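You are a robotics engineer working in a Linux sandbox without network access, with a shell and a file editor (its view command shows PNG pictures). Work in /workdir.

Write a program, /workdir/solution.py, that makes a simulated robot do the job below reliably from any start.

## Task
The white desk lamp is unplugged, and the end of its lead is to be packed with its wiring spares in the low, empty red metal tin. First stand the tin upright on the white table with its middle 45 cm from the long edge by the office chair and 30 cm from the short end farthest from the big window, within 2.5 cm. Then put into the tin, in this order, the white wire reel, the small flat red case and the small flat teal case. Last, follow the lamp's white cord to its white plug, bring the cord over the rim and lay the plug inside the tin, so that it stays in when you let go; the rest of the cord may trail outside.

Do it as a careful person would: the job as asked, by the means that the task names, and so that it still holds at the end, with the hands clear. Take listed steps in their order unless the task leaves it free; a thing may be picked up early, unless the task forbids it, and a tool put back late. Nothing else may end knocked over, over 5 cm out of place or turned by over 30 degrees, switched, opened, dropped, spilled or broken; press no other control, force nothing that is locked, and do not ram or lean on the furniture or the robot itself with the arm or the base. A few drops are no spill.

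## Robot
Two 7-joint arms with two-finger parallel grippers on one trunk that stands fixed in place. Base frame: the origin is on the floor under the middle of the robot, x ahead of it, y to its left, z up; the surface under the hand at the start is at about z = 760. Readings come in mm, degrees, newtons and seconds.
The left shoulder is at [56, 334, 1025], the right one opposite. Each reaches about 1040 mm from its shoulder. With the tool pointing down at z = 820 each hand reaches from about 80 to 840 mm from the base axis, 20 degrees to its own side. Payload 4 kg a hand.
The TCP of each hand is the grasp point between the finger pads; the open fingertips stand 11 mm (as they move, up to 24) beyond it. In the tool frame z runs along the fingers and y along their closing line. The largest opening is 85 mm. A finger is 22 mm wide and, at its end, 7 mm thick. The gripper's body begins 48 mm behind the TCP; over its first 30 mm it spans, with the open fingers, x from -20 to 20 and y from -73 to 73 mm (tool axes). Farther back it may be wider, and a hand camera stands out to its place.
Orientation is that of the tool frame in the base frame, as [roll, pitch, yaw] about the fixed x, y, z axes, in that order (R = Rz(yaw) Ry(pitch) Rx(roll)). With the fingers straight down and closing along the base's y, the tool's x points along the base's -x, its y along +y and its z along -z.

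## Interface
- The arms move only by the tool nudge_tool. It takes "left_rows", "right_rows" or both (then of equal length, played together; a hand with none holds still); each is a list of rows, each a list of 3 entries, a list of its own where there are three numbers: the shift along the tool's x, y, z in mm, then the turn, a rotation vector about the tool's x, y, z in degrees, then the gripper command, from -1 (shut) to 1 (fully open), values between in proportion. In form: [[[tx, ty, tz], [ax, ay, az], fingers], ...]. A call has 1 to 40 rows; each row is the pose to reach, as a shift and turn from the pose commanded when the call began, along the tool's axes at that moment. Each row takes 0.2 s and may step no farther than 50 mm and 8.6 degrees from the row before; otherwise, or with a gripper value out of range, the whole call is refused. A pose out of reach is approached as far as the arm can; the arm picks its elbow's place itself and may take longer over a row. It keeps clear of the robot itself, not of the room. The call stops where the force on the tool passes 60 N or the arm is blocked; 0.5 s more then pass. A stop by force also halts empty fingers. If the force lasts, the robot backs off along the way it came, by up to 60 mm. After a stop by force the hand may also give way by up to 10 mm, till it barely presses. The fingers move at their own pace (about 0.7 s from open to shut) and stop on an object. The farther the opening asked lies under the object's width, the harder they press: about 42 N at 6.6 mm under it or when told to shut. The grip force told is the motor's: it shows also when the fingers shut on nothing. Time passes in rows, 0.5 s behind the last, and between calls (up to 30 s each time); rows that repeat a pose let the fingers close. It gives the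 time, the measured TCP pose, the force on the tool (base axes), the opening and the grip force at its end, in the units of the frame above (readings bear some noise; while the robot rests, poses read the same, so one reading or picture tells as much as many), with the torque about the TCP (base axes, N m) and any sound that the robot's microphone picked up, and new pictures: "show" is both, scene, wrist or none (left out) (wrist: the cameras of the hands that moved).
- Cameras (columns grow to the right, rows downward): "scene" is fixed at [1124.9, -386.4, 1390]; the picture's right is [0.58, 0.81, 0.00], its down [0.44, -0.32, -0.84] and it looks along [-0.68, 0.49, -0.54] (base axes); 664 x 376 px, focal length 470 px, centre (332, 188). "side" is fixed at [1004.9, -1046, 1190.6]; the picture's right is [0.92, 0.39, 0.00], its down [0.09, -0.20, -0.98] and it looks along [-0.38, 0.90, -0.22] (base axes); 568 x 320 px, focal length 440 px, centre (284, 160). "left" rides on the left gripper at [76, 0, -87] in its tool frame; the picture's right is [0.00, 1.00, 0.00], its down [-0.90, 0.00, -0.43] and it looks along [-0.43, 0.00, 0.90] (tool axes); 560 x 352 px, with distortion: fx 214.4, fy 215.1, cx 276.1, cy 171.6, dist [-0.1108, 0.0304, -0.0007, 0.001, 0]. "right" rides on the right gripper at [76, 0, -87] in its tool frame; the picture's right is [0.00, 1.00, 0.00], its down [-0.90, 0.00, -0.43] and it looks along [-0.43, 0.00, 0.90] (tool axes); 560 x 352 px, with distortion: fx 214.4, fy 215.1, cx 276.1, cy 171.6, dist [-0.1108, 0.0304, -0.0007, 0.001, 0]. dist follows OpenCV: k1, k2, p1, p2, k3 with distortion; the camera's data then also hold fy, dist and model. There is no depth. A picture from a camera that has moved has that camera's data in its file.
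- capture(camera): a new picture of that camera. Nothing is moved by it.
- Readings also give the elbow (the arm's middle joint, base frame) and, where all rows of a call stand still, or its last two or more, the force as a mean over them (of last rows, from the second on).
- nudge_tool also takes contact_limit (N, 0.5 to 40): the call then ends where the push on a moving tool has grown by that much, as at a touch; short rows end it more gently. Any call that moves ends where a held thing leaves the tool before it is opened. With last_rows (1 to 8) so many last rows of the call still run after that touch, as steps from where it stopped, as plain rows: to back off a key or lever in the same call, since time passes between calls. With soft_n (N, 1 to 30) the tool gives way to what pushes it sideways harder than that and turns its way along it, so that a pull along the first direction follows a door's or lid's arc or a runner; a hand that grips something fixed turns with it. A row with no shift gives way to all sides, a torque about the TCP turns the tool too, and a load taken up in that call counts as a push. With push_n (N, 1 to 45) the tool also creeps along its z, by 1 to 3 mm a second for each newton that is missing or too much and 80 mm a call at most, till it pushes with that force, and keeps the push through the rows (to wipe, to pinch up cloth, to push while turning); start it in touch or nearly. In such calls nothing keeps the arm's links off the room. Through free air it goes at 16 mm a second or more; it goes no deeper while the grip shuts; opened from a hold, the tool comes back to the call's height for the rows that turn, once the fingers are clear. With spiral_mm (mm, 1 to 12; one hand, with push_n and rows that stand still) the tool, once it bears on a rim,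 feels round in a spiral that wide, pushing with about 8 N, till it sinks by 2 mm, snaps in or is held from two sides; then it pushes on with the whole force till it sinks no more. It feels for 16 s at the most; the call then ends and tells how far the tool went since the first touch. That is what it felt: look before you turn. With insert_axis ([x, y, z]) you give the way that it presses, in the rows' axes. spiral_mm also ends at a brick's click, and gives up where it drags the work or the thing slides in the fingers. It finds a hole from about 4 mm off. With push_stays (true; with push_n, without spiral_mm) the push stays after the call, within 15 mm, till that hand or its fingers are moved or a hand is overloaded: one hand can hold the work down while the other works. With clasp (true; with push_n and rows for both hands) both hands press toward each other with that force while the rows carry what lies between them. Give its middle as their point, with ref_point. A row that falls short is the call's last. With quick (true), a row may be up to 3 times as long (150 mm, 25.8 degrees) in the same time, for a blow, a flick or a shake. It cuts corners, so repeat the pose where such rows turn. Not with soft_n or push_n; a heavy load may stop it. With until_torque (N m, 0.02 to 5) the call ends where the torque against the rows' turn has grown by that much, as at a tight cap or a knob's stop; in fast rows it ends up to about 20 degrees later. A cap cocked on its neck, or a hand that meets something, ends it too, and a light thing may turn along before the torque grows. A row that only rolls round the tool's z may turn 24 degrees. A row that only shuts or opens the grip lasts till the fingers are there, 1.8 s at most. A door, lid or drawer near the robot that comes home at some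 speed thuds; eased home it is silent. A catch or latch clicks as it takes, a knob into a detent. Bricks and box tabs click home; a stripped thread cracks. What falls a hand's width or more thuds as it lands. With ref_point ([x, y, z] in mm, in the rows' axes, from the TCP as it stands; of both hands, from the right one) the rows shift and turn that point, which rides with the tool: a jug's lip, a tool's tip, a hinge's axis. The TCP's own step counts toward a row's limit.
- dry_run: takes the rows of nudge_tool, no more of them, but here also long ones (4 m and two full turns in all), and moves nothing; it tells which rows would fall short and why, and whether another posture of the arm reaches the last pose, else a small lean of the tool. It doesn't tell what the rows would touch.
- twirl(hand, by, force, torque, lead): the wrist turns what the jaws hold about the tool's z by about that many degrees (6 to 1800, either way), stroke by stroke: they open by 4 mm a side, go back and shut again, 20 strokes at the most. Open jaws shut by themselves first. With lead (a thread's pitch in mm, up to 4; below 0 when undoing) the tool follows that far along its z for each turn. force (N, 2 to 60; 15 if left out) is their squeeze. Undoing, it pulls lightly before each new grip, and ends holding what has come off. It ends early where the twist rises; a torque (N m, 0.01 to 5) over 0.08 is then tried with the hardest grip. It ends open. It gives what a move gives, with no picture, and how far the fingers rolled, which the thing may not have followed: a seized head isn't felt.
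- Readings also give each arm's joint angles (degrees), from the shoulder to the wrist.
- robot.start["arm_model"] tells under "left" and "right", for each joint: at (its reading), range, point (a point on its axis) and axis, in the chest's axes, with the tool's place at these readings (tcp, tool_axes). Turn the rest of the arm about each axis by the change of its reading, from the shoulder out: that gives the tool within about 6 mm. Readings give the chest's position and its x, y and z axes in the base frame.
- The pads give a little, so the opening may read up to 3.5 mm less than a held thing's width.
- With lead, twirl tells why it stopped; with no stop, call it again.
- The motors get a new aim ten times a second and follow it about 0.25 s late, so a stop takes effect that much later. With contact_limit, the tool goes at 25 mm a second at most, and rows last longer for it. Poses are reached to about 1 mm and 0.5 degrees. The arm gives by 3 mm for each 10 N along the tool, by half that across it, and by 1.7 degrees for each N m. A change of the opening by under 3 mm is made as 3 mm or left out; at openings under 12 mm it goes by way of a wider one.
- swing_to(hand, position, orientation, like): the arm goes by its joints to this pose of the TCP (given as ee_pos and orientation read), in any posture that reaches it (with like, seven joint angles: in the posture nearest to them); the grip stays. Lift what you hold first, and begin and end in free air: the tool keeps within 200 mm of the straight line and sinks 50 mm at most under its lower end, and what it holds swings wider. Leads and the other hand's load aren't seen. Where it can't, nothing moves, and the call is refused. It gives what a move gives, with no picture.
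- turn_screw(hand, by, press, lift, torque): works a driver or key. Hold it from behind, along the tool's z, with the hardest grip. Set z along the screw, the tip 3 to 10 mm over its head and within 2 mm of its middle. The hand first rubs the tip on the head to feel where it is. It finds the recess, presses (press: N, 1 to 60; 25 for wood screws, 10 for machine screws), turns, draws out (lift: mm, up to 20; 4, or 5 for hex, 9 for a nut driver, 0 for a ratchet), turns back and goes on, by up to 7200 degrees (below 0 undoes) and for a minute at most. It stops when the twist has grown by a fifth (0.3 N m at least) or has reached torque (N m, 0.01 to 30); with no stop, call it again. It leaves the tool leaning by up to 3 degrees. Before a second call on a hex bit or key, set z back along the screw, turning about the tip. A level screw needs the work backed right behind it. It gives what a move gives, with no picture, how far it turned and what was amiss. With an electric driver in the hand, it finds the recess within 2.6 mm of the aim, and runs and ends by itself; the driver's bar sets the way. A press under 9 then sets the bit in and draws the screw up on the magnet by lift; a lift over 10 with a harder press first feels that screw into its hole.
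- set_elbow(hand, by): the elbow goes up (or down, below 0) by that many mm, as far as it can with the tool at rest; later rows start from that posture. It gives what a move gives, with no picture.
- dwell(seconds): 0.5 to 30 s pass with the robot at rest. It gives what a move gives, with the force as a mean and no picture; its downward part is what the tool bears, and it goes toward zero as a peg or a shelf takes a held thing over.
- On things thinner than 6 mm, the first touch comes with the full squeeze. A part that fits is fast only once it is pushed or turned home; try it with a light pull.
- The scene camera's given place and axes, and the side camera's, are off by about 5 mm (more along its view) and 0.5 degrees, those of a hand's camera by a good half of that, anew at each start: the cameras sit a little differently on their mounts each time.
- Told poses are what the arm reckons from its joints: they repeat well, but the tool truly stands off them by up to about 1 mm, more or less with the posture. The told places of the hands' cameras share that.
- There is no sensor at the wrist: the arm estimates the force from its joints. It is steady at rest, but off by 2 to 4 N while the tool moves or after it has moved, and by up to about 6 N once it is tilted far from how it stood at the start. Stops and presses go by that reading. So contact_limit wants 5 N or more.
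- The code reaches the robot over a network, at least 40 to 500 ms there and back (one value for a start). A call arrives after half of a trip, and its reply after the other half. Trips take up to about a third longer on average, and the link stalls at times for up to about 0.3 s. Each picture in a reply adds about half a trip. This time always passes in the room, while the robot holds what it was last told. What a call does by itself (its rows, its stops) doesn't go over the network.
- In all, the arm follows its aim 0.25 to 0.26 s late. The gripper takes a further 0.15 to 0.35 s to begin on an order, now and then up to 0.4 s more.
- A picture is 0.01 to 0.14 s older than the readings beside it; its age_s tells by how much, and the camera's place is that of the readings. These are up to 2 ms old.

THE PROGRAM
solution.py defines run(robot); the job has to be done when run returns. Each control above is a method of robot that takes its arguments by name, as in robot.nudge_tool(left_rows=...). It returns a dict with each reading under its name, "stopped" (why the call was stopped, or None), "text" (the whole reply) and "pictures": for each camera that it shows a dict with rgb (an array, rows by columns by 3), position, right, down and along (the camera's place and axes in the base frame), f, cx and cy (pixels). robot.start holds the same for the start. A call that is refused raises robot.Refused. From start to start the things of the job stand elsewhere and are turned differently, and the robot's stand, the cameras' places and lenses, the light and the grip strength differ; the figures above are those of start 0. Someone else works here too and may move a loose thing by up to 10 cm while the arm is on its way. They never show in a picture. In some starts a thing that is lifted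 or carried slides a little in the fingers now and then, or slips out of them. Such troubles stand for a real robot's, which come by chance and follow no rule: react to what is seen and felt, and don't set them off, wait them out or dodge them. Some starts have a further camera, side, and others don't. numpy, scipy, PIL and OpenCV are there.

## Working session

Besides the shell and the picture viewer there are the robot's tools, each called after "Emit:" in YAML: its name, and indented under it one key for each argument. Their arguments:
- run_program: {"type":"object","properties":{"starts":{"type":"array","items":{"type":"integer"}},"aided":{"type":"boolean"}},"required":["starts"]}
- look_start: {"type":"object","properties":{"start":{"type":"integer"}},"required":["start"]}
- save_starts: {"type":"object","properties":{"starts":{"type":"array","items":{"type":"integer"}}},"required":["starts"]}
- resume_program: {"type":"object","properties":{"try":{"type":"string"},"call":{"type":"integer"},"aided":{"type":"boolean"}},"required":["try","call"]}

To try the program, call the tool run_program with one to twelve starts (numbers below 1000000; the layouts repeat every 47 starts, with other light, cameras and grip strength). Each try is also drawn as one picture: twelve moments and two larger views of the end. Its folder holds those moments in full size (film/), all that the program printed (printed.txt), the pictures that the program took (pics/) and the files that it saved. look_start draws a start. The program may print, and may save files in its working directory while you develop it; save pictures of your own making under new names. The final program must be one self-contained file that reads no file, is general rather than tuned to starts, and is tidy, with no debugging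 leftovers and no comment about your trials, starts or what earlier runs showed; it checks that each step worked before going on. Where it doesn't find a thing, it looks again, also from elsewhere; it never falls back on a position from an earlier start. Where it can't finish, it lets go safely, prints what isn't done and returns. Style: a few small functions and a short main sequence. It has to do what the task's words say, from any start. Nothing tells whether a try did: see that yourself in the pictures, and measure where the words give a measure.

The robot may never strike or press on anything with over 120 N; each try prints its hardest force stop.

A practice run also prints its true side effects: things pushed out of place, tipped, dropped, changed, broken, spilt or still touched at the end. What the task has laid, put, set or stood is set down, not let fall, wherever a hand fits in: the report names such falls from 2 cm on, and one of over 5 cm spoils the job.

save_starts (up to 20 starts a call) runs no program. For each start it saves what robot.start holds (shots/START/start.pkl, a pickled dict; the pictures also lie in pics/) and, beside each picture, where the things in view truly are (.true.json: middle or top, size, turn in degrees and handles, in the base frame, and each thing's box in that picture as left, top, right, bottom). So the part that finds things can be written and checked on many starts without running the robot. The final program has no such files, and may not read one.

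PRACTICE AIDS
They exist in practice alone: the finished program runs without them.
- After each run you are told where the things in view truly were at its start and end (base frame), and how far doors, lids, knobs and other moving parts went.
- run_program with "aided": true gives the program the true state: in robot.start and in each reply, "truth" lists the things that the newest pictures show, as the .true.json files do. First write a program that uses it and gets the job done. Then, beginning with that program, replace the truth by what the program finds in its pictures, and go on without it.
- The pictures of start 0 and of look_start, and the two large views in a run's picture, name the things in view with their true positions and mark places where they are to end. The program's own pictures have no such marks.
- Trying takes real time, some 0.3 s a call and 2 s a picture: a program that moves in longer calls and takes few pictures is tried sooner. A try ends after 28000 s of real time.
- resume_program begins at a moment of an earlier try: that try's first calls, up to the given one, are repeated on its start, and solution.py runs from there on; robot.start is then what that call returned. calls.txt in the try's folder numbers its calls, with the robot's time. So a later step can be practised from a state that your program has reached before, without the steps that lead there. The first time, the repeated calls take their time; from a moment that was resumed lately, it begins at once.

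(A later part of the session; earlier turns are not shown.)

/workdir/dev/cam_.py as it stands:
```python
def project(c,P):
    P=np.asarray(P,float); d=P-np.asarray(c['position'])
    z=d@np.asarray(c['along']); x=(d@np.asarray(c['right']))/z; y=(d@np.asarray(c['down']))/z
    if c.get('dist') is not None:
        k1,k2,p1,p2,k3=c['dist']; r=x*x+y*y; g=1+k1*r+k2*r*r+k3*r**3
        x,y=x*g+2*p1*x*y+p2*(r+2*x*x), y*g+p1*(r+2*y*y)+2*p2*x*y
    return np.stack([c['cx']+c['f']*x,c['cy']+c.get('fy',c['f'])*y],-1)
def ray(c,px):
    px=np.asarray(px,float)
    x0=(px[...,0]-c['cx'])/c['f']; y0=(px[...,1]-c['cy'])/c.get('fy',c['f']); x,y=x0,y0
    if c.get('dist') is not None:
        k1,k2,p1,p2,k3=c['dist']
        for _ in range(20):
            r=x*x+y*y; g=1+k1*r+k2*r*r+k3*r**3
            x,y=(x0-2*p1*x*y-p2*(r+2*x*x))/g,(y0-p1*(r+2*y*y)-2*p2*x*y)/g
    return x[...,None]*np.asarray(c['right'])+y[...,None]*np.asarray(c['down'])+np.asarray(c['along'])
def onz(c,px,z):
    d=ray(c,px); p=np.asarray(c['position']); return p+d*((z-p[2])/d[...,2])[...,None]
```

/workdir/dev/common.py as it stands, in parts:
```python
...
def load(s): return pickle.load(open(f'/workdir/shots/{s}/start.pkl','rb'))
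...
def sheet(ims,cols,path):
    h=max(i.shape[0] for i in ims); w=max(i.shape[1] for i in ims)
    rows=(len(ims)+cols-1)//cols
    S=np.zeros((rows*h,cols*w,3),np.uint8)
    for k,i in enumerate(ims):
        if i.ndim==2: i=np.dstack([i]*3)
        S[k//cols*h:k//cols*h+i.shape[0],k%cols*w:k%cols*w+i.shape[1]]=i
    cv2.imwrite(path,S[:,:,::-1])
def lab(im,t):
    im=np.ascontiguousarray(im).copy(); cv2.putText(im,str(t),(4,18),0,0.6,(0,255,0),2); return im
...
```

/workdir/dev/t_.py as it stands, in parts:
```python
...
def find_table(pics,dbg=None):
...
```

View /workdir/tmp/a.png

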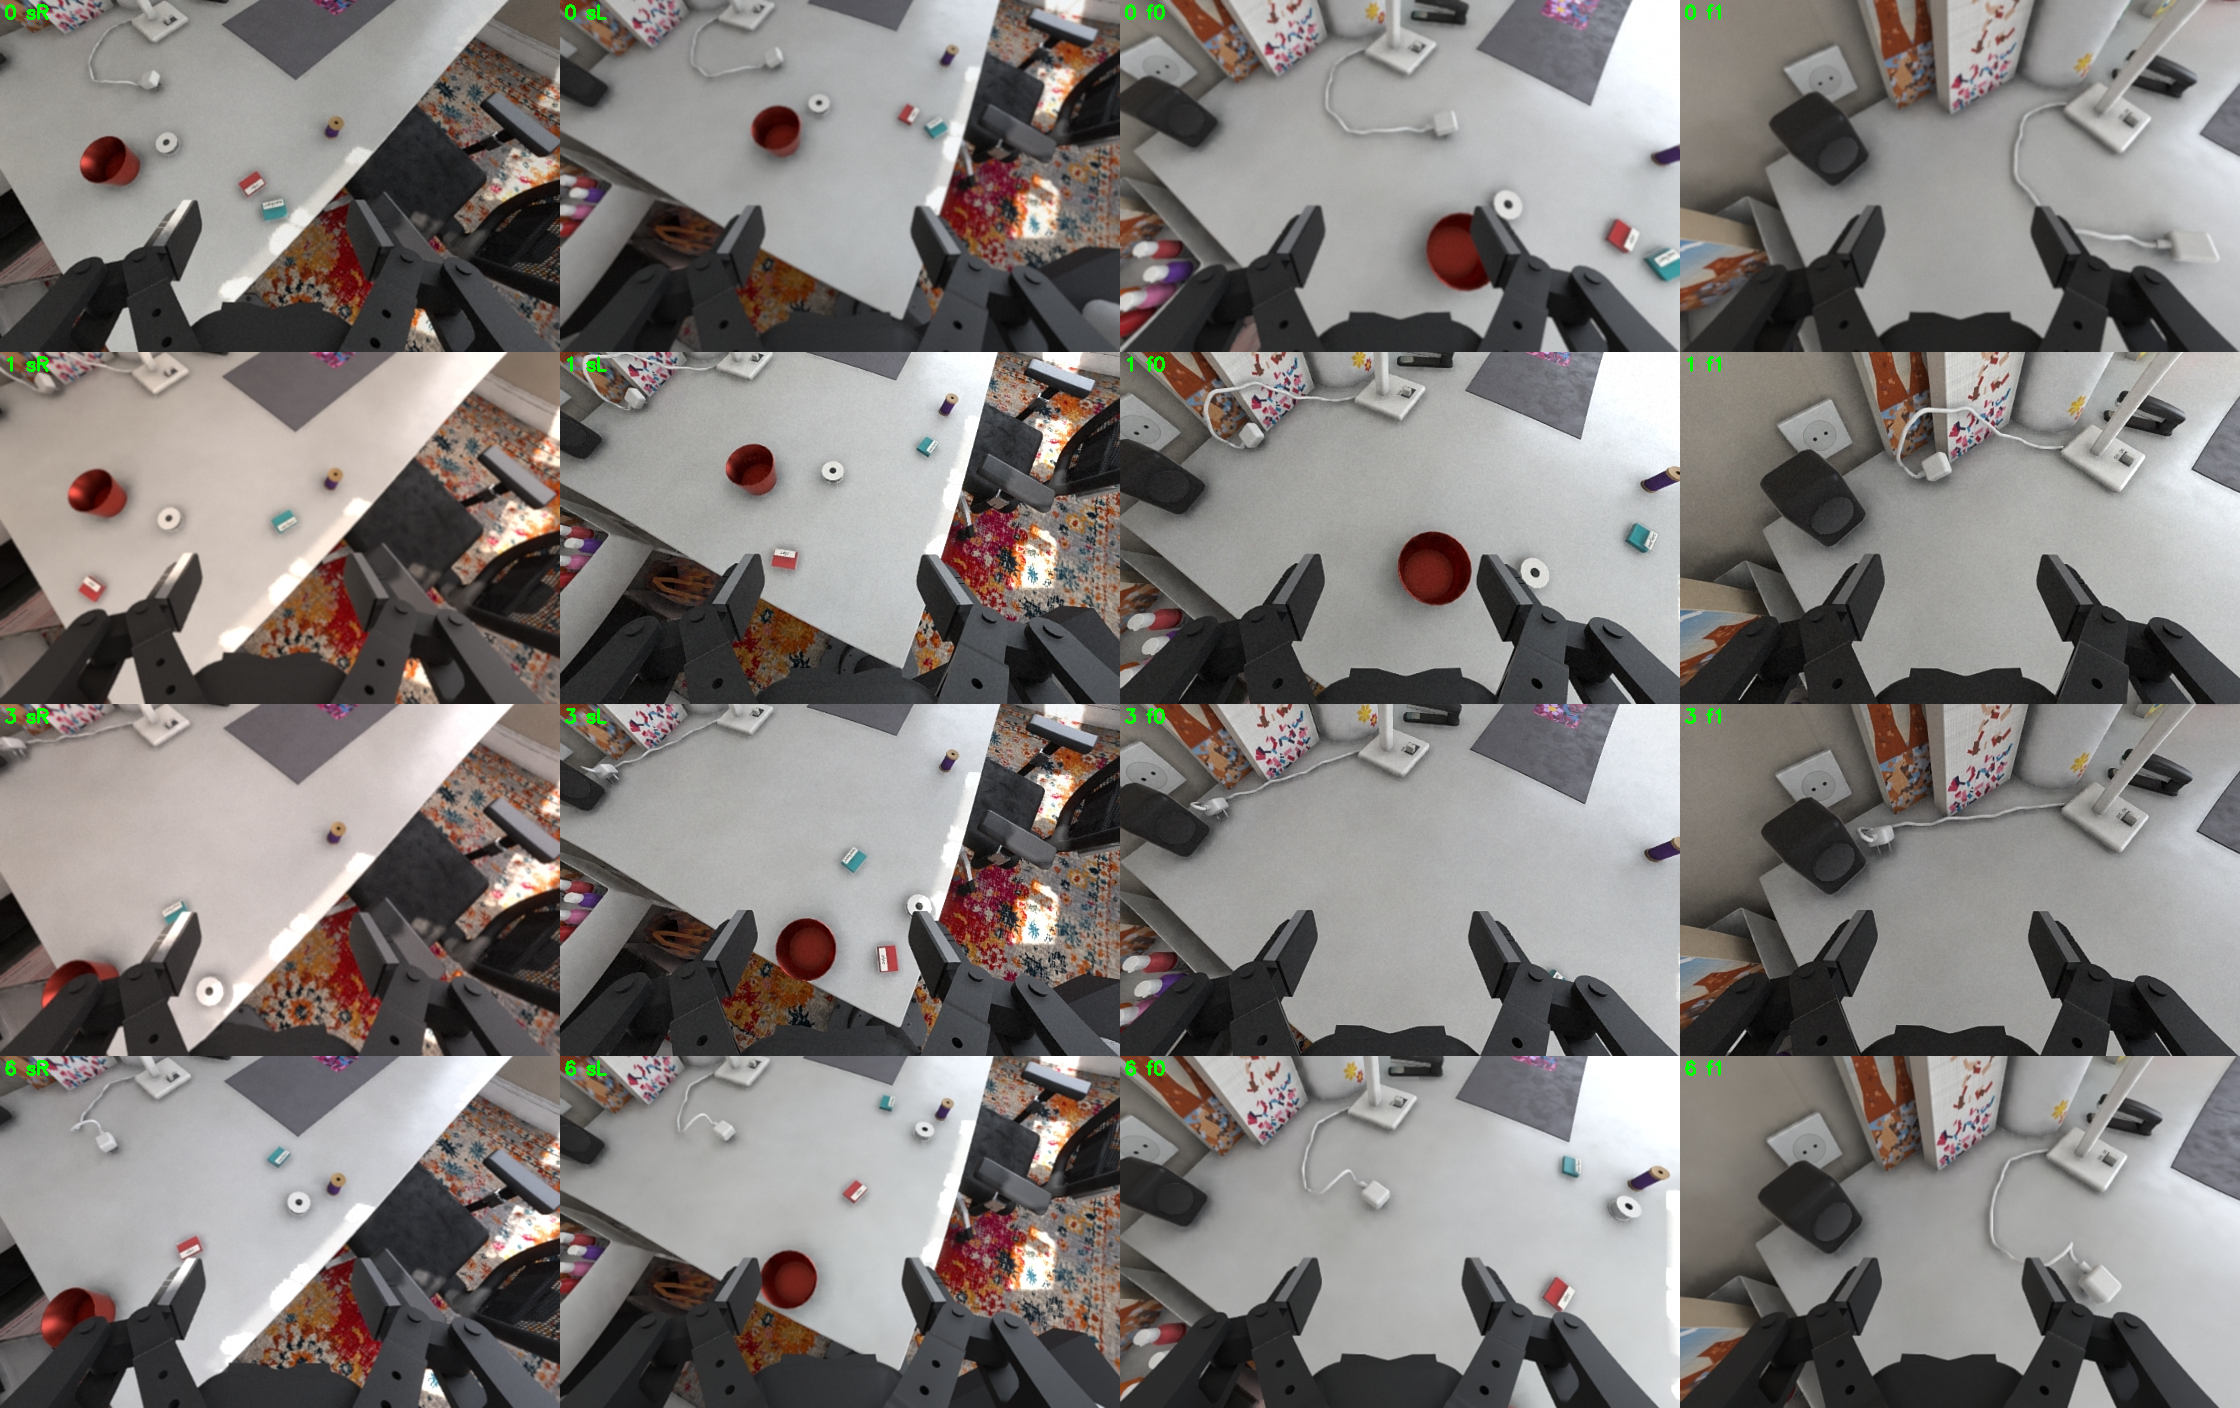

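```bash
cd /workdir; ls runs/003_start0 runs/003_start0/pics | head -60; cat runs/003_start0/calls.txt | cut -c1-200; cd dev; cat > show2.py <<'E'
from common import *
L=dict(pickle.load(open('../runs/002_start8/log.pkl','rb')))
print(list(L))
ims=[lab(list(L[t]['pictures'].values())[0]['rgb'],t) for t in L if t[0] in 'tcrw' and t!='survey']
sheet(ims,4,'../tmp/a.png')
o=L['t0']; print({k:(v if k not in('pictures','text') else '') for k,v in o.items()}); print(o['text'][:1500])
print(load(0)['arm_model']['left'])
E
python3 show2.py
```

```text
runs/003_start0:
calls.txt
film
film.png
log.pkl
pics
printed.txt
solution.py

runs/003_start0/pics:
000_left.json
000_left.png
000_right.json
000_right.png
000_scene.json
000_scene.png
000_side.json
000_side.png
003_right.json
003_right.png
007_left.json
007_left.png
008_left.json
008_left.png
009_left.json
009_left.png
011_left.json
011_left.png
012_left.json
012_left.png
013_left.json
013_left.png
015_left.json
015_left.png
1 7.0 s swing_to
2 9.5 s nudge_tool
3 11.9 s nudge_tool
4 19.2 s swing_to
5 20.8 s nudge_tool
6 23.8 s nudge_tool
7 25.9 s nudge_tool
8 28.5 s nudge_tool
9 30.8 s nudge_tool
10 32.4 s nudge_tool
11 34.2 s nudge_tool
['start', 'survey', 'p0', 'p1', 'p2', 'p3', 'p4', 'p5', 't0', 't1', 't2', 't3', 'c0', 'c1', 'r0', 'r1', 'r2', 'w85', 'w60', 'w48', 'w38', 'w20', 'w0']
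{'stopped': None, 'text': '', 'time_s': 37.7, 'left_ee_pos': [665.1, -14.1, 904.6], 'left_orientation': [-179.9, -30.1, -29.5], 'left_ft_force': [0.8, 2.7, 0.4], 'left_ft_torque': [-0.43, 0.02, -0.24], 'left_grip_width': 85.1, 'left_grasp_force': 0.1, 'left_joint angles': [34.5, 41.0, 8.5, 81.9, -11.7, 27.7, 8.8], 'left_elbow': [291.1, 178.1, 1342.0], 'right_ee_pos': [400.4, -400.0, 1100.3], 'right_orientation': [179.9, -10.1, 0.1], 'right_ft_force': [-2.0, 0.8, -1.0], 'right_ft_torque': [-0.17, -0.24, -0.08], 'right_grip_width': 85.1, 'right_grasp_force': 0.0, 'right_joint angles': [-3.4, -2.7, 10.0, 100.1, -1.8, 72.7, 13.9], 'right_elbow': [41.1, -334.2, 1445.0], "left joints allow a turn about the tool's z of": [220.0, -220.0], 'chest position': [-0.1, 0.1, 1024.5], 'chest axes': [[1.0, 0.0, 0.0], [0.0, 1.0, 0.0], [0.0, 0.0, 1.0]], 'truth': [{'name': 'scrap tin', 'centre': [682.0, -24.0, 790.0], 'size': [100.0, 98.0, 60.0], 'yaw': 41.0, 'tilt': 0, 'foot_top_z': [760.0, 820.0]}, {'name': 'art table top', 'top': [1153.0, -473.0, 760.0], 'size': [1760.0, 540.0], 'yaw': -45.0}, {'name': 'wire reel', 'centre': [813.0, -155.0, 770.0], 'size': [48.0, 48.0, 20.0], 'yaw': 161.0, 'tilt': 0, 'foot_top_z': [760.0, 780.0]}, {'name': 'clip case', 'centre': [499.0, -45.0, 767.0], 'size': [50.0, 38.0, 14.0], 'yaw': -122.0, 'tilt': 0, 'foot_top_z': [760.0, 774.0]}, {'name': 'washer case', 'centre': [815.0, -261.0, 767.0], 'size': [50.0, 38.0, 14.0], 'yaw': -21.0, 'tilt': 0, 'foot_top_z': [760.0, 774.0]}, {'name': 'desk lamp plug', 'centre': [1040.0, 458.0, 781.0], 'size': [36.0, 40.0, 43.0], 'yaw': 22.0, 'tilt': 7, 'foot_top_z': [757.0, 805.0]}, {'name': 'thread spool', 'centre': [785.0, -389.0, 782.0], 'size': [32.0, 30.0, 45.0], 'yaw': -45.0, 'tilt': 0, 'foot_top_z': [760.0, 805.0]},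 {'name': 'desk lamp head', 'centre': [1049.0, 23.0, 1062.0], 'handles': [[1142.0, -74.0, 1058.0]], 'moves': 'turns', 'axis': [-0.71, 0.71, 0.0], 'pivot': [1138.0, 78.0, 1190.0], 'now': -0.0, 'shut_open': [0.0, 70.0]}], 'pictures': ''}
time_s: 37.7
left_ee_pos: [665.1, -14.1, 904.6]
left_orientation: [-179.9, -30.1, -29.5]
left_ft_force: [0.8, 2.7, 0.4]
left_ft_torque: [-0.43, 0.02, -0.24]
left_grip_width: 85.1
left_grasp_force: 0.1
left_joint angles: [34.5, 41.0, 8.5, 81.9, -11.7, 27.7, 8.8]
left_elbow: [291.1, 178.1, 1342.0]
right_ee_pos: [400.4, -400.0, 1100.3]
right_orientation: [179.9, -10.1, 0.1]
right_ft_force: [-2.0, 0.8, -1.0]
right_ft_torque: [-0.17, -0.24, -0.08]
right_grip_width: 85.1
right_grasp_force: 0.0
right_joint angles: [-3.4, -2.7, 10.0, 100.1, -1.8, 72.7, 13.9]
right_elbow: [41.1, -334.2, 1445.0]
left joints allow a turn about the tool's z of: [220.0, -220.0]
chest position: [-0.1, 0.1, 1024.5]
chest axes: [[1.0, 0.0, 0.0], [0.0, 1.0, 0.0], [0.0, 0.0, 1.0]]
{'at': [-42.31, 30.25, -97.27, 83.7, 30.38, 99.07, 129.19], 'range': [[-175.0, 175.0], [-126.0, 126.0], [-175.0, 175.0], [2.0, 145.0], [-175.0, 175.0], [-117.0, 117.0], [-175.0, 175.0]], 'point': [[60.0, 330.0, -128.4], [56.4, 334.0, 0.0], [130.5, 410.0, 181.7], [204.3, 478.3, 366.7], [329.8, 315.8, 402.8], [395.8, 234.6, 419.6], [395.7, 234.4, 252.1]], 'axis': [[0.0, 0.0, -1.0], [-0.6732, 0.7395, 0.0], [0.3725, 0.3391, 0.8638], [0.7189, 0.4833, -0.4997], [0.6242, -0.7651, 0.1581], [0.7748, 0.6322, -0.0003], [0.0001, -0.0006, -1.0]], 'slides': [False, False, False, False, False, False, False], 'tcp': [395.7, 234.3, 110.1], 'tool_axes': [[-1.0, -0.0003, -0.0001], [-0.0003, 1.0, -0.0006], [0.0001, -0.0006, -1.0]]}
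```

View /workdir/tmp/a.png

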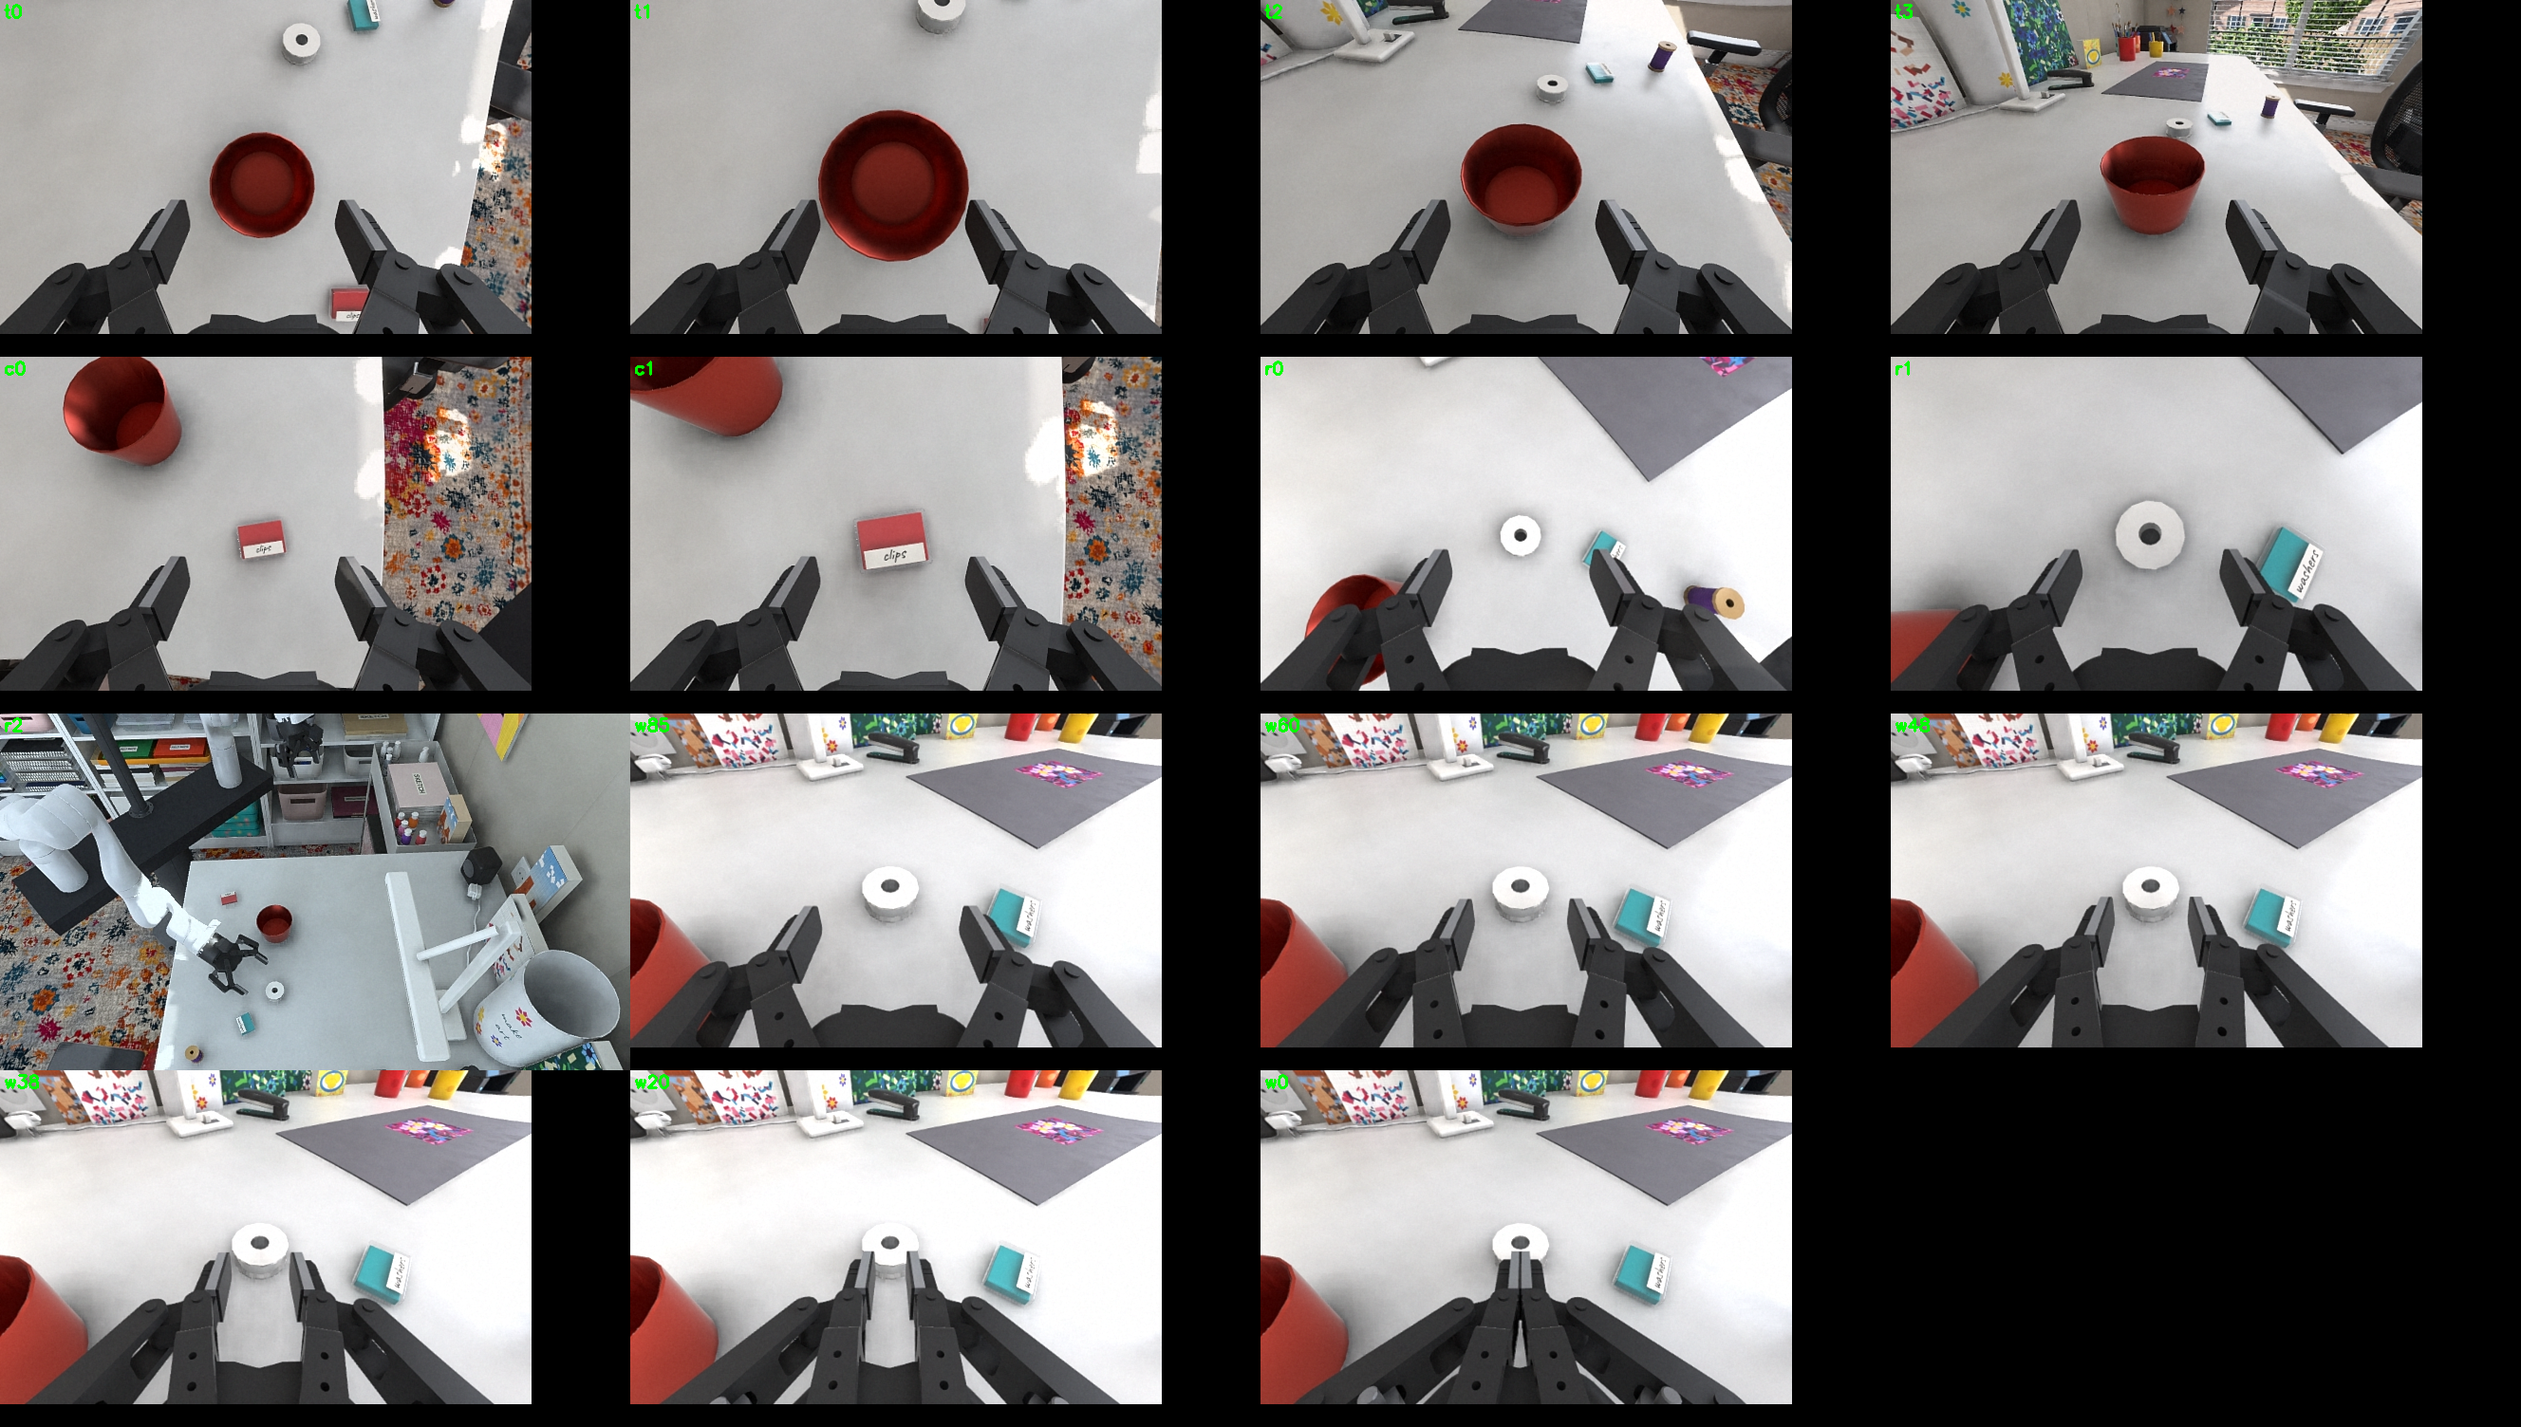

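```bash
mkdir -p /workdir/src; cd /workdir/src; cat > a_head.py <<'E'
"""Stand the red tin at its place, pack the reel and the two cases into it and lay the lamp's plug in."""
from collections import namedtuple
from itertools import product

import cv2
import numpy as np
from scipy import ndimage
from scipy.spatial.transform import Rotation

TABLE = 760.0
UP = np.array([0.0, 0.0, 1.0])
SHOULDER = {"left": np.array([58.0, 334.0, 1025.0]), "right": np.array([58.0, -334.0, 1025.0])}
CAMERA = np.array([76.0, 0.0, -87.0])
Pose = namedtuple("Pose", "p R")


class Trouble(Exception):
    """A step went wrong; looking again and trying anew may mend it."""


# ---------------------------------------------------------------- geometry

def unit(v):
    return v / (np.linalg.norm(v, axis=-1, keepdims=True) + 1e-9)


def turn(axes, *angles):
    return Rotation.from_euler(axes, angles if len(axes) > 1 else angles[0], degrees=True).as_matrix()


def wrap(angle):
    return (angle + 180) % 360 - 180


def heading_of(v):
    return float(np.degrees(np.arctan2(v[1], v[0])))


def apart(a, b):
    return float(np.hypot(a[0] - b[0], a[1] - b[1]))


def attitude(heading, tilt, lean=0.0):
    """The tool pointing down, tilted towards the heading and leant sideways, its camera ahead."""
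    return turn("ZXYZ"[:3], heading, lean, 180 - tilt) @ turn("z", 180)


def compose(a, b):
    return Pose(a.p + a.R @ b.p, a.R @ b.R)


def inverse(a):
    return Pose(-a.R.T @ a.p, a.R.T)


def shifted(pose, by):
    return Pose(pose.p + by, pose.R)


def upright(place, yaw):
    return Pose(np.array(place, float), turn("z", yaw))


def between(a, b, step, angle):
    """Poses on the straight way from a to b, the last one being b."""
    spin = Rotation.from_matrix(a.R.T @ b.R).as_rotvec()
    count = int(max(np.linalg.norm(b.p - a.p) / step, np.degrees(np.linalg.norm(spin)) / angle)) + 1
    shares = np.arange(1, count + 1) / count
    turns = Rotation.from_rotvec(shares[:, None] * spin).as_matrix()
    return [Pose(a.p + (b.p - a.p) * s, a.R @ R) for s, R in zip(shares, turns)]

E
cat > d_arm.py <<'E'

# ---------------------------------------------------------------- the hand's shape and the room it needs

def fingertip(opening):
    """How far the fingertips stand beyond the TCP."""
    return np.sqrt(57.5 ** 2 - (opening / 2 - 5.7) ** 2) - 33.1


def hand_balls(opening):
    """Balls (x, y, z, radius in the tool frame) that fill the fingers, the gripper, its camera and the wrist."""
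    tip, half = fingertip(opening), opening / 2
    finger = [(half + out, tip - back, r) for out, back, r in
              [(3.5, 3.5, 3.5), (3.5, 12, 3.5), (4, 21, 4), (5, 30, 5), (9, 39, 6), (17, 45, 7), (25, 51, 7)]]
    finger += [((half + 85) / 2, (tip - 126) / 2, 8), (60, -78, 10)]
    balls = [(side * max(11 - r, 8 * (r > 5)), jaw * y, z, r) for y, z, r in finger for jaw in (-1, 1) for side in (-1, 1)]
    balls += [(0, 0, z, r) for z, r in [(-105, 40), (-140, 44), (-180, 47), (-225, 47), (-270, 47), (-310, 52)]]
    balls += [(0, 20, -70, 21), (0, -20, -70, 21), (82, 0, -100, 28), (-48, 0, -125, 28),
              (55, 20, -180, 35), (55, -20, -180, 35)]
    return np.array(balls, float)


Block = namedtuple("Block", "pose half rounding")


def distance_to(block, points):
    """Signed distance of points from an upright block with rounded corners."""
    q = np.abs((points - block.pose.p) @ block.pose.R) - block.half
    flat = q[..., :2] + block.rounding
    side = np.linalg.norm(np.maximum(flat, 0), axis=-1) + np.minimum(flat.max(-1), 0) - block.rounding
    return np.hypot(np.maximum(side, 0), np.maximum(q[..., 2], 0)) + np.minimum(np.maximum(side, q[..., 2]), 0)


def clearance(poses, balls, blocks):
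    """The least gap between the balls and the blocks, for each pose."""
    points = np.array([pose.p + balls[:, :3] @ pose.R.T for pose in poses])
    return np.min([(distance_to(block, points) - balls[:, 3]).min(1) for block in blocks], axis=0)


# ---------------------------------------------------------------- one arm

class Arm:
    def __init__(self, robot, side):
        self.robot, self.side, self.reading = robot, side, robot.start
        self.asked = 85.0
        self.home = Pose(np.array([430.0, 260.0, 1080.0] if side == "left" else [340.0, -440.0, 1100.0]), attitude(0, 15))

    @property
    def pose(self):
        return Pose(np.array(self.reading[self.side + "_ee_pos"]), turn("xyz", *self.reading[self.side + "_orientation"]))

    @property
    def opening(self):
        return self.reading[self.side + "_grip_width"]

    def bearing(self, point):
        return heading_of(point - SHOULDER[self.side])

    def reaches(self, pose):
        wrist = pose.p - 309.5 * pose.R[:, 2]
        return 275 < np.linalg.norm(wrist - SHOULDER[self.side]) < 718

    def play(self, poses, **options):
        start = inverse(self.pose)
        fingers = float(np.clip(self.asked / 42.5 - 1, -1, 1))
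        steps = [compose(start, pose) for pose in poses]
        rows = [[s.p.tolist(), Rotation.from_matrix(s.R).as_rotvec(degrees=True).tolist(), fingers] for s in steps]
        self.reading = self.robot.nudge_tool(**{self.side + "_rows": rows}, show="none", **options)
        return self.reading["stopped"]

    def move(self, *goals, step=36.0, **options):
        """Go through the poses on straight lines; gives the reason if it was stopped."""
        poses = [self.pose]
        for goal in goals:
            poses += between(poses[-1], goal, step, 7.0)
        for first in range(1, len(poses), 40):
            stopped = self.play(poses[first:first + 40], **options)
            if stopped:
                return stopped
        return None

    def feel(self, *goals, limit=8.0):
        """Go slowly and stop at a touch."""
        return self.move(*goals, step=5.0, contact_limit=limit)

    def grip(self, opening):
        self.asked = opening
        self.play([self.pose] * 2)
        return self.opening

    def swing_home(self):
        """Take up the usual posture: elbow up, camera ahead."""
        turn_in = self.bearing(self.home.p) * (1 if self.side == "right" else -1)
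        self.reading = self.robot.swing_to(
            hand=self.side, position=self.home.p.tolist(), like=[turn_in, 10, 0, 90, 0, 60, 0],
            orientation=Rotation.from_matrix(self.home.R).as_euler("xyz", degrees=True).tolist())

E
cd ../dev; cat > rec.py <<'E'


# DEV ONLY
import pickle, time
LOG = []
TRUTH = {}
NAMES = {"scrap tin": "tin", "wire reel": "reel", "clip case": "red case", "washer case": "teal case", "desk lamp plug": "plug"}
_notes = open("notes.txt", "w")
def note(*a):
    s = " ".join(str(np.round(x, 1)) if isinstance(x, (np.ndarray, float, np.floating)) else str(x) for x in a)
    _notes.write(s + "\n"); _notes.flush()
class Recorder:
    def __init__(s, robot):
        s.r = robot; s.start = robot.start; s.Refused = robot.Refused; s.n = 0; s.tag = "start"; s.keep(robot.start, "start", {})
    def keep(s, o, name, kw):
        import inspect
        who = ">".join(f.function for f in inspect.stack(0)[2:9][::-1] if f.function not in ("play", "call", "<module>", "run", "main", "<lambda>"))
        for t in o.get("truth") or []:
            TRUTH[NAMES.get(t["name"], t["name"])] = t
        if o.get("pictures"):
            LOG.append((s.n, who, o)); note(s.n, "pic", list(o["pictures"]), who)
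        elif "left_ee_pos" in o:
            side = "right" if "right_rows" in kw or kw.get("hand") == "right" else "left"
            note(s.n, who, side[0], "t", o["time_s"], o[side + "_ee_pos"], o[side + "_orientation"], "F", o[side + "_ft_force"], "w", o[side + "_grip_width"], o[side + "_grasp_force"], [round(j) for j in o[side + "_joint angles"]], o["stopped"] or "", [l for l in o["text"].split("\n") if "sound" in l or "heard" in l] or "")
    def __getattr__(s, name):
        def call(*a, **kw):
            o = getattr(s.r, name)(*a, **kw); s.n += 1; s.keep(o, name, kw); return o
        return call
    def save(s):
        pickle.dump(LOG, open("log.pkl", "wb"))
E
cat > ex3.py <<'E'

CORNERS=[np.array([220,35,0])+a*np.array([1,-1,0])/2**.5+b*np.array([1,1,0])/2**.5 for a,b in [(0,0),(50,-50),(50,0),(100,0),(100,-50),(50,50)]]
def hold(tilt,lean,tip_at,width):
    R=attitude(0,tilt,lean); return Pose(np.array(tip_at,float)-R[:,2]*fingertip(width),R)
def tr(n):
    t=TRUTH[n]; return np.array([t['centre'][0],t['centre'][1],TABLE]),t['yaw']
def rel(n):
    t=TRUTH[n]; return n,np.array(t['centre'])-np.r_[TRUTH['tin']['centre'][:2],760],t['yaw'],t['tilt']
def run(robot):
    robot=Recorder(robot)
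    try: main(robot)
    finally: robot.save()
def main(robot):
    P=robot.start['pictures']; c=np.r_[find_table([P['left'],P['right']])[2],0]
    corner=min(CORNERS,key=lambda k:apart(k,c)); table=upright(corner,-45)
    goal=table.p+table.R@[300,450,TABLE]
    L,Rr=Arm(robot,'left'),Arm(robot,'right')
    Rr.swing_home(); L.swing_home()
    look=lambda a:robot.capture(camera=a.side)
    h=L.bearing(goal)
    tilt=next(t for t in range(11,40) if L.reaches(compose(upright(goal+turn('z',h)@[14,0,60],h),hold(t,0,[-7,0,20],50))))
    print('tilt',tilt)
    L.move(Pose(np.array([480,0,1080.]),attitude(-35,30))); look(L)
    def pick(a,name,H,headings,pre,up=70):
        p,_=tr(name); b=a.bearing(p)
        opts=[x for x in headings if a.reaches(compose(upright(p,x),H)) and a.reaches(shifted(compose(upright(p,x),H),90*UP))]
        hd=min(opts,key=lambda x:abs(wrap(x-b)))
        g=compose(upright(p,hd),H); a.asked=85
        a.move(Pose(np.r_[a.pose.p[:2],max(a.pose.p[2],920)],a.pose.R),Pose(np.r_[g.p[:2],920],g.R),shifted(g,up*UP)); look(a)
        g=compose(upright(tr(name)[0],hd),H); a.grip(pre)
        a.move(shifted(g,35*UP)); a.feel(g); look(a); a.grip(0)
        a.move(shifted(g,30*UP),step=10); a.move(Pose(np.r_[g.p[:2],900],g.R)); look(a)
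        t=TRUTH[name]; note('in hand',name,a.pose.R.T@(np.array(t['centre'])-a.pose.p),'want',H.R.T@(np.array([0,0,t['size'][2]/2])-H.p),t['tilt'],wrap(t['yaw']-hd))
        return hd
    # tin
    H=hold(max(tilt,15),9,[0,-45,36],2)
    p,_=tr('tin'); pick(L,'tin',H,L.bearing(p)+np.arange(-60,61,10),34,up=60)
    g=compose(upright(goal,h),H); L.move(Pose(np.r_[g.p[:2],880],g.R),shifted(g,20*UP)); look(L)
    L.feel(shifted(g,-4*UP)); L.grip(24); L.move(shifted(L.pose,-50*L.pose.R[:,2]),step=12); look(L)
    print('tin off',np.array(TRUTH['tin']['centre'])-goal)
    for name,H,w,x,floor in [('reel',hold(tilt,0,[-3,0,8],48),48,13,2),('red case',hold(tilt,0,[-7,0,2.5+11*np.sin(np.radians(tilt))],50),50,13,22),('teal case',hold(tilt,0,[-7,0,2.5+11*np.sin(np.radians(tilt))],50),50,15,36)]:
        L.move(Pose(np.array([520,0,1000.]),attitude(-35,30))); look(L)
        p,yaw=tr(name)
        hs=L.bearing(p)+np.arange(-60,61,10) if name=='reel' else [yaw+90,yaw-90]
        try: pick(L,name,H,hs,70)
        except ValueError:
            print(name,'staged')
            L.move(L.home)
            Hs=hold(15,0,[0,0,5.5],44)
            Rr.move(Pose(np.array([520,-330,1000.]),attitude(0,30))); look(Rr); p,yaw=tr(name)
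            hd=pick(Rr,name,Hs,Rr.bearing(p)+np.arange(-60,61,10) if name=='reel' else yaw+90*np.arange(4),72)
            spot=max((table.p+table.R@[u,v,TABLE] for u in (120,170,220,270) for v in (120,170,220)),key=lambda s:min(apart(s,tr(n)[0]) for n in ('tin','reel','red case','teal case') if n in TRUTH))
            g=compose(upright(spot,min([-35+hd-yaw+90+180*k for k in range(-3,4)],key=lambda x:abs(x-20)) if name!='reel' else 20),Hs)
            Rr.move(Pose(np.r_[g.p[:2],900],g.R),shifted(g,15*UP)); Rr.feel(shifted(g,-3*UP)); Rr.grip(72); Rr.move(shifted(g,120*UP)); look(Rr); Rr.move(Rr.home)
            p,yaw=tr(name); pick(L,name,H,L.bearing(p)+np.arange(-60,61,10) if name=='reel' else [yaw+90,yaw-90],70)
        tin,_=tr('tin'); g=compose(upright(tin+turn('z',h)@[x,0,floor],h),H)
        L.move(Pose(np.r_[g.p[:2],900],g.R),shifted(g,(80-floor)*UP)); look(L)
        tin,_=tr('tin'); g=compose(upright(tin+turn('z',h)@[x,0,floor],h),H)
        L.move(shifted(g,(70-floor)*UP)); s=L.feel(shifted(g,-2*UP),limit=7); look(L)
        print(name,'short by',round(L.pose.p[2]-g.p[2],1),s,rel(name))
        if s: L.move(shifted(L.pose,2*UP))
        L.grip(w+5); L.move(shifted(L.pose,-50*L.pose.R[:,2]),step=8); L.move(shifted(L.pose,30*UP)); look(L)
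        print('  after',rel(name),'tin',np.array(TRUTH['tin']['centre'])-goal)
    L.asked=85; L.move(Pose(np.array([520,150,1000.]),attitude(-20,30))); look(L)
E
cat ../src/a_head.py cam_.py t_.py ../src/d_arm.py rec.py ex3.py > ../solution.py; head -5 t_.py; python3 -c "
import sys; sys.path.insert(0,'..')
import os; os.chdir('../tmp')
import solution as s, numpy as np
print(np.round(s.attitude(0,20),2)); print(np.round(s.attitude(0,0,9),2))
for r in (1,): print(s.hand_balls(50)[:12])
"
```

```text
from scipy import ndimage as ndi
TABLE=760.
def hand_mask(pic):
    h,w=pic['rgb'].shape[:2]
[[ 0.94  0.    0.34]
 [ 0.   -1.    0.  ]
 [ 0.34  0.   -0.94]]
[[ 1.    0.    0.  ]
 [ 0.   -0.99  0.16]
 [ 0.   -0.16 -0.99]]
[[ -7.5        -28.5         17.56419482   3.5       ]
 [  7.5        -28.5         17.56419482   3.5       ]
 [ -7.5         28.5         17.56419482   3.5       ]
 [  7.5         28.5         17.56419482   3.5       ]
 [ -7.5        -28.5          9.06419482   3.5       ]
 [  7.5        -28.5          9.06419482   3.5       ]
 [ -7.5         28.5          9.06419482   3.5       ]
 [  7.5         28.5          9.06419482   3.5       ]
 [ -7.         -29.           0.06419482   4.        ]
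 [  7.         -29.           0.06419482   4.        ]
 [ -7.          29.           0.06419482   4.        ]
 [  7.          29.           0.06419482   4.        ]]
```

Emit:
run_program:
  starts: [5,6,16,2]
  aided: true

```text
start 5: the program crashed; ended at 151 s after 88 calls; force stops 0; side effects: none; picture: runs/004_start5/film.png
truly, at the start (base frame, mm): scrap tin middle [685.0, 129.0, 790.0], turned -138.0 degrees; wire reel middle [585.0, -216.0, 770.0], turned 135.0 degrees; clip case middle [704.0, -100.0, 767.0], turned -28.0 degrees; washer case middle [835.0, -172.0, 767.0], turned 95.0 degrees; desk lamp plug middle [752.0, 320.0, 781.0], turned 106.0 degrees
truly, at the end (base frame, mm): scrap tin middle [818.0, 70.0, 790.0], turned -135.0 degrees; wire reel middle [829.0, 66.0, 774.0], turned 163.0 degrees; clip case middle [471.0, 64.0, 767.0], turned -126.0 degrees; washer case middle [835.0, -172.0, 767.0], turned 95.0 degrees; desk lamp plug middle [752.0, 320.0, 781.0], turned 106.0 degrees; thread spool middle [785.0, -389.0, 782.0], turned -45.0 degrees
truly, parts that move: desk lamp head turns from 0 (shut) to 70 (open) degrees: -0 at the start, -0 to -0 on the way, -0 at the end; desk lamp switch slides from 0 (shut) to 16 (open) mm: 0 at the start, 0 to 0 on the way, 0 at the end
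tilt 20
tin off [-4.04076401 -0.35533906 30.        ]
reel short by 15.1 stopped in row 13 (left hand): the force on the tool changed by as much as was asked; the commanded pose now lies on the row's line, as far along as the tool got ('reel', array([13., -4., 27.]), 162.0, 0)
  after ('reel', array([11., -3., 14.]), 163.0, 0) tin [-3.04076401 -0.35533906 30.        ]
red case staged
red case short by 3.4 stopped in row 10 (left hand): the force on the tool changed by as much as was asked; the commanded pose now lies on the row's line, as far along as the tool got ('red case', array([-347.,   -6.,    7.]), -126.0, 0)
  after ('red case', array([-347.,   -6.,    7.]), -126.0, 0) tin [-3.04076401 -0.35533906 30.        ]
teal case staged
Traceback (most recent call last):
  File "solution.py", line 307, in main
    try: pick(L,name,H,hs,70)
         ~~~~^^^^^^^^^^^^^^^^
  File "solution.py", line 289, in pick
    hd=min(opts,key=lambda x:abs(wrap(x-b)))
ValueError: min() iterable argument is empty

During handling of the above exception, another exception occurred:

Traceback (most recent call last):
  File "solution.py", line 273, in run
    try: main(robot)
         ~~~~^^^^^^^
  File "solution.py", line 313, in main
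    hd=pick(Rr,name,Hs,Rr.bearing(p)+np.arange(-60,61,10) if name=='reel' else yaw+90*np.arange(4),72)
  File "solution.py", line 289, in pick
    hd=min(opts,key=lambda x:abs(wrap(x-b)))
ValueError: min() iterable argument is empty

start 6: the program crashed; ended at 142 s after 87 calls; force stops 0; side effects: none; picture: runs/004_start6/film.png
truly, at the start (base frame, mm): scrap tin middle [477.0, 62.0, 790.0], turned -155.0 degrees; wire reel middle [709.0, -344.0, 770.0], turned 141.0 degrees; clip case middle [614.0, -120.0, 767.0], turned -62.0 degrees; washer case middle [832.0, -302.0, 767.0], turned -39.0 degrees; desk lamp plug middle [868.0, 121.0, 781.0], turned 124.0 degrees; thread spool middle [750.0, -424.0, 782.0], turned -45.0 degrees
truly, at the end (base frame, mm): scrap tin middle [785.0, 34.0, 790.0], turned -142.0 degrees; wire reel middle [796.0, 30.0, 774.0], turned -179.0 degrees; clip case middle [798.0, 29.0, 791.0], turned -112.0 degrees; washer case middle [832.0, -302.0, 767.0], turned -39.0 degrees; desk lamp plug middle [868.0, 121.0, 781.0], turned 124.0 degrees; thread spool middle [750.0, -424.0, 782.0], turned -45.0 degrees
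truly, parts that move: desk lamp head turns from 0 (shut) to 70 (open) degrees: -0 at the start, -0 to -0 on the way, -0 at the end; desk lamp switch slides from 0 (shut) to 16 (open) mm: 0 at the start, 0 to 0 on the way, 0 at the end
tilt 16
tin off [-1.68542495 -1.         30.        ]
reel staged
reel short by 11.6 stopped in row 14 (left hand): the force on the tool changed by as much as was asked; the commanded pose now lies on the row's line, as far along as the tool got ('reel', array([11., -5., 23.]), -173.0, 0)
  after ('reel', array([11., -4., 14.]), -179.0, 0) tin [-0.68542495 -1.         30.        ]
red case short by -0.5 None ('red case', array([13., -5., 31.]), -112.0, 0)
  after ('red case', array([13., -5., 31.]), -112.0, 0) tin [-0.68542495 -1.         30.        ]
teal case staged
Traceback (most recent call last):
  File "solution.py", line 307, in main
    try: pick(L,name,H,hs,70)
         ~~~~^^^^^^^^^^^^^^^^
  File "solution.py", line 289, in pick
    hd=min(opts,key=lambda x:abs(wrap(x-b)))
ValueError: min() iterable argument is empty

During handling of the above exception, another exception occurred:

Traceback (most recent call last):
  File "solution.py", line 273, in run
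    try: main(robot)
         ~~~~^^^^^^^
  File "solution.py", line 313, in main
    hd=pick(Rr,name,Hs,Rr.bearing(p)+np.arange(-60,61,10) if name=='reel' else yaw+90*np.arange(4),72)
  File "solution.py", line 289, in pick
    hd=min(opts,key=lambda x:abs(wrap(x-b)))
ValueError: min() iterable argument is empty

start 16: the program ran to its end; ended at 135 s after 86 calls; force stops 0; side effects: none; picture: runs/004_start16/film.png
truly, at the start (base frame, mm): scrap tin middle [645.0, 204.0, 790.0], turned 176.0 degrees; art table top top [1082.0, -403.0, 760.0], turned -45.0 degrees; wire reel middle [663.0, 43.0, 770.0], turned 176.0 degrees; clip case middle [482.0, 134.0, 767.0], turned 97.0 degrees; washer case middle [419.0, -117.0, 767.0], turned -62.0 degrees; desk lamp plug middle [694.0, 316.0, 781.0], turned 52.0 degrees; thread spool middle [714.0, -318.0, 782.0], turned -45.0 degrees
truly, at the end (base frame, mm): scrap tin middle [748.0, 140.0, 790.0], turned 176.0 degrees; wire reel middle [761.0, 137.0, 774.0], turned -173.0 degrees; clip case middle [761.0, 137.0, 791.0], turned 74.0 degrees; washer case middle [763.0, 135.0, 805.0], turned -107.0 degrees; desk lamp plug middle [694.0, 316.0, 781.0], turned 52.0 degrees
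truly, parts that move: desk lamp head turns from 0 (shut) to 70 (open) degrees: -0 at the start, -0 to -0 on the way, -0 at the end; desk lamp switch slides from 0 (shut) to 16 (open) mm: 0 at the start, 0 to 0 on the way, 0 at the end
tilt 11
tin off [-2.33008589 -1.06601718 30.        ]
reel short by 10.3 stopped in row 15 (left hand): the force on the tool changed by as much as was asked; the commanded pose now lies on the row's line, as far along as the tool got ('reel', array([13., -3., 22.]), -173.0, 0)
  after ('reel', array([12., -3., 14.]), -173.0, 0) tin [-2.33008589 -1.06601718 30.        ]
red case short by 2.3 None ('red case', array([13., -3., 31.]), 74.0, 0)
  after ('red case', array([12., -3., 31.]), 74.0, 0) tin [-2.33008589 -1.06601718 30.        ]
teal case short by 1.9 None ('teal case', array([15., -5., 45.]), -106.0, 0)
  after ('teal case', array([15., -5., 45.]), -107.0, 0) tin [-2.33008589 -1.06601718 30.        ]

start 2: the program ran to its end; ended at 153 s after 107 calls; force stops 0; side effects: none; picture: runs/004_start2/film.png
truly, at the start (base frame, mm): scrap tin middle [583.0, 146.0, 790.0], turned 31.0 degrees; art table top top [1082.0, -474.0, 760.0], turned -45.0 degrees; wire reel middle [469.0, 66.0, 770.0], turned -166.0 degrees; clip case middle [375.0, -50.0, 767.0], turned -121.0 degrees; washer case middle [674.0, -226.0, 767.0], turned -140.0 degrees; desk lamp plug middle [970.0, 456.0, 781.0], turned 50.0 degrees
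truly, at the end (base frame, mm): scrap tin middle [750.0, 69.0, 790.0], turned 34.0 degrees; wire reel middle [761.0, 65.0, 774.0], turned -153.0 degrees; clip case middle [762.0, 65.0, 791.0], turned -111.0 degrees; washer case middle [764.0, 64.0, 805.0], turned -111.0 degrees; desk lamp plug middle [970.0, 456.0, 781.0], turned 50.0 degrees
truly, parts that move: desk lamp head turns from 0 (shut) to 70 (open) degrees: -0 at the start, -0 to -0 on the way, -0 at the end; desk lamp switch slides from 0 (shut) to 16 (open) mm: 0 at the start, 0 to 0 on the way, 0 at the end
tilt 11
tin off [-3.33008589 -0.35533906 30.        ]
reel short by 10.2 stopped in row 14 (left hand): the force on the tool changed by as much as was asked; the commanded pose now lies on the row's line, as far along as the tool got ('reel', array([11., -4., 22.]), -153.0, 0)
  after ('reel', array([10., -5., 14.]), -153.0, 0) tin [-1.33008589 -0.35533906 30.        ]
red case short by 5.4 stopped in row 10 (left hand): the force on the tool changed by as much as was asked; the commanded pose now lies on the row's line, as far along as the tool got ('red case', array([12., -4., 32.]), -111.0, 4)
  after ('red case', array([12., -4., 31.]), -111.0, 0) tin [-0.33008589 -1.35533906 30.        ]
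teal case staged
teal case short by 5.7 stopped in row 8 (left hand): the force on the tool changed by as much as was asked; the commanded pose now lies on the row's line, as far along as the tool got ('teal case', array([15., -6., 46.]), -111.0, 5)
  after ('teal case', array([14., -5., 45.]), -111.0, 0) tin [-0.33008589 -1.35533906 30.        ]
```

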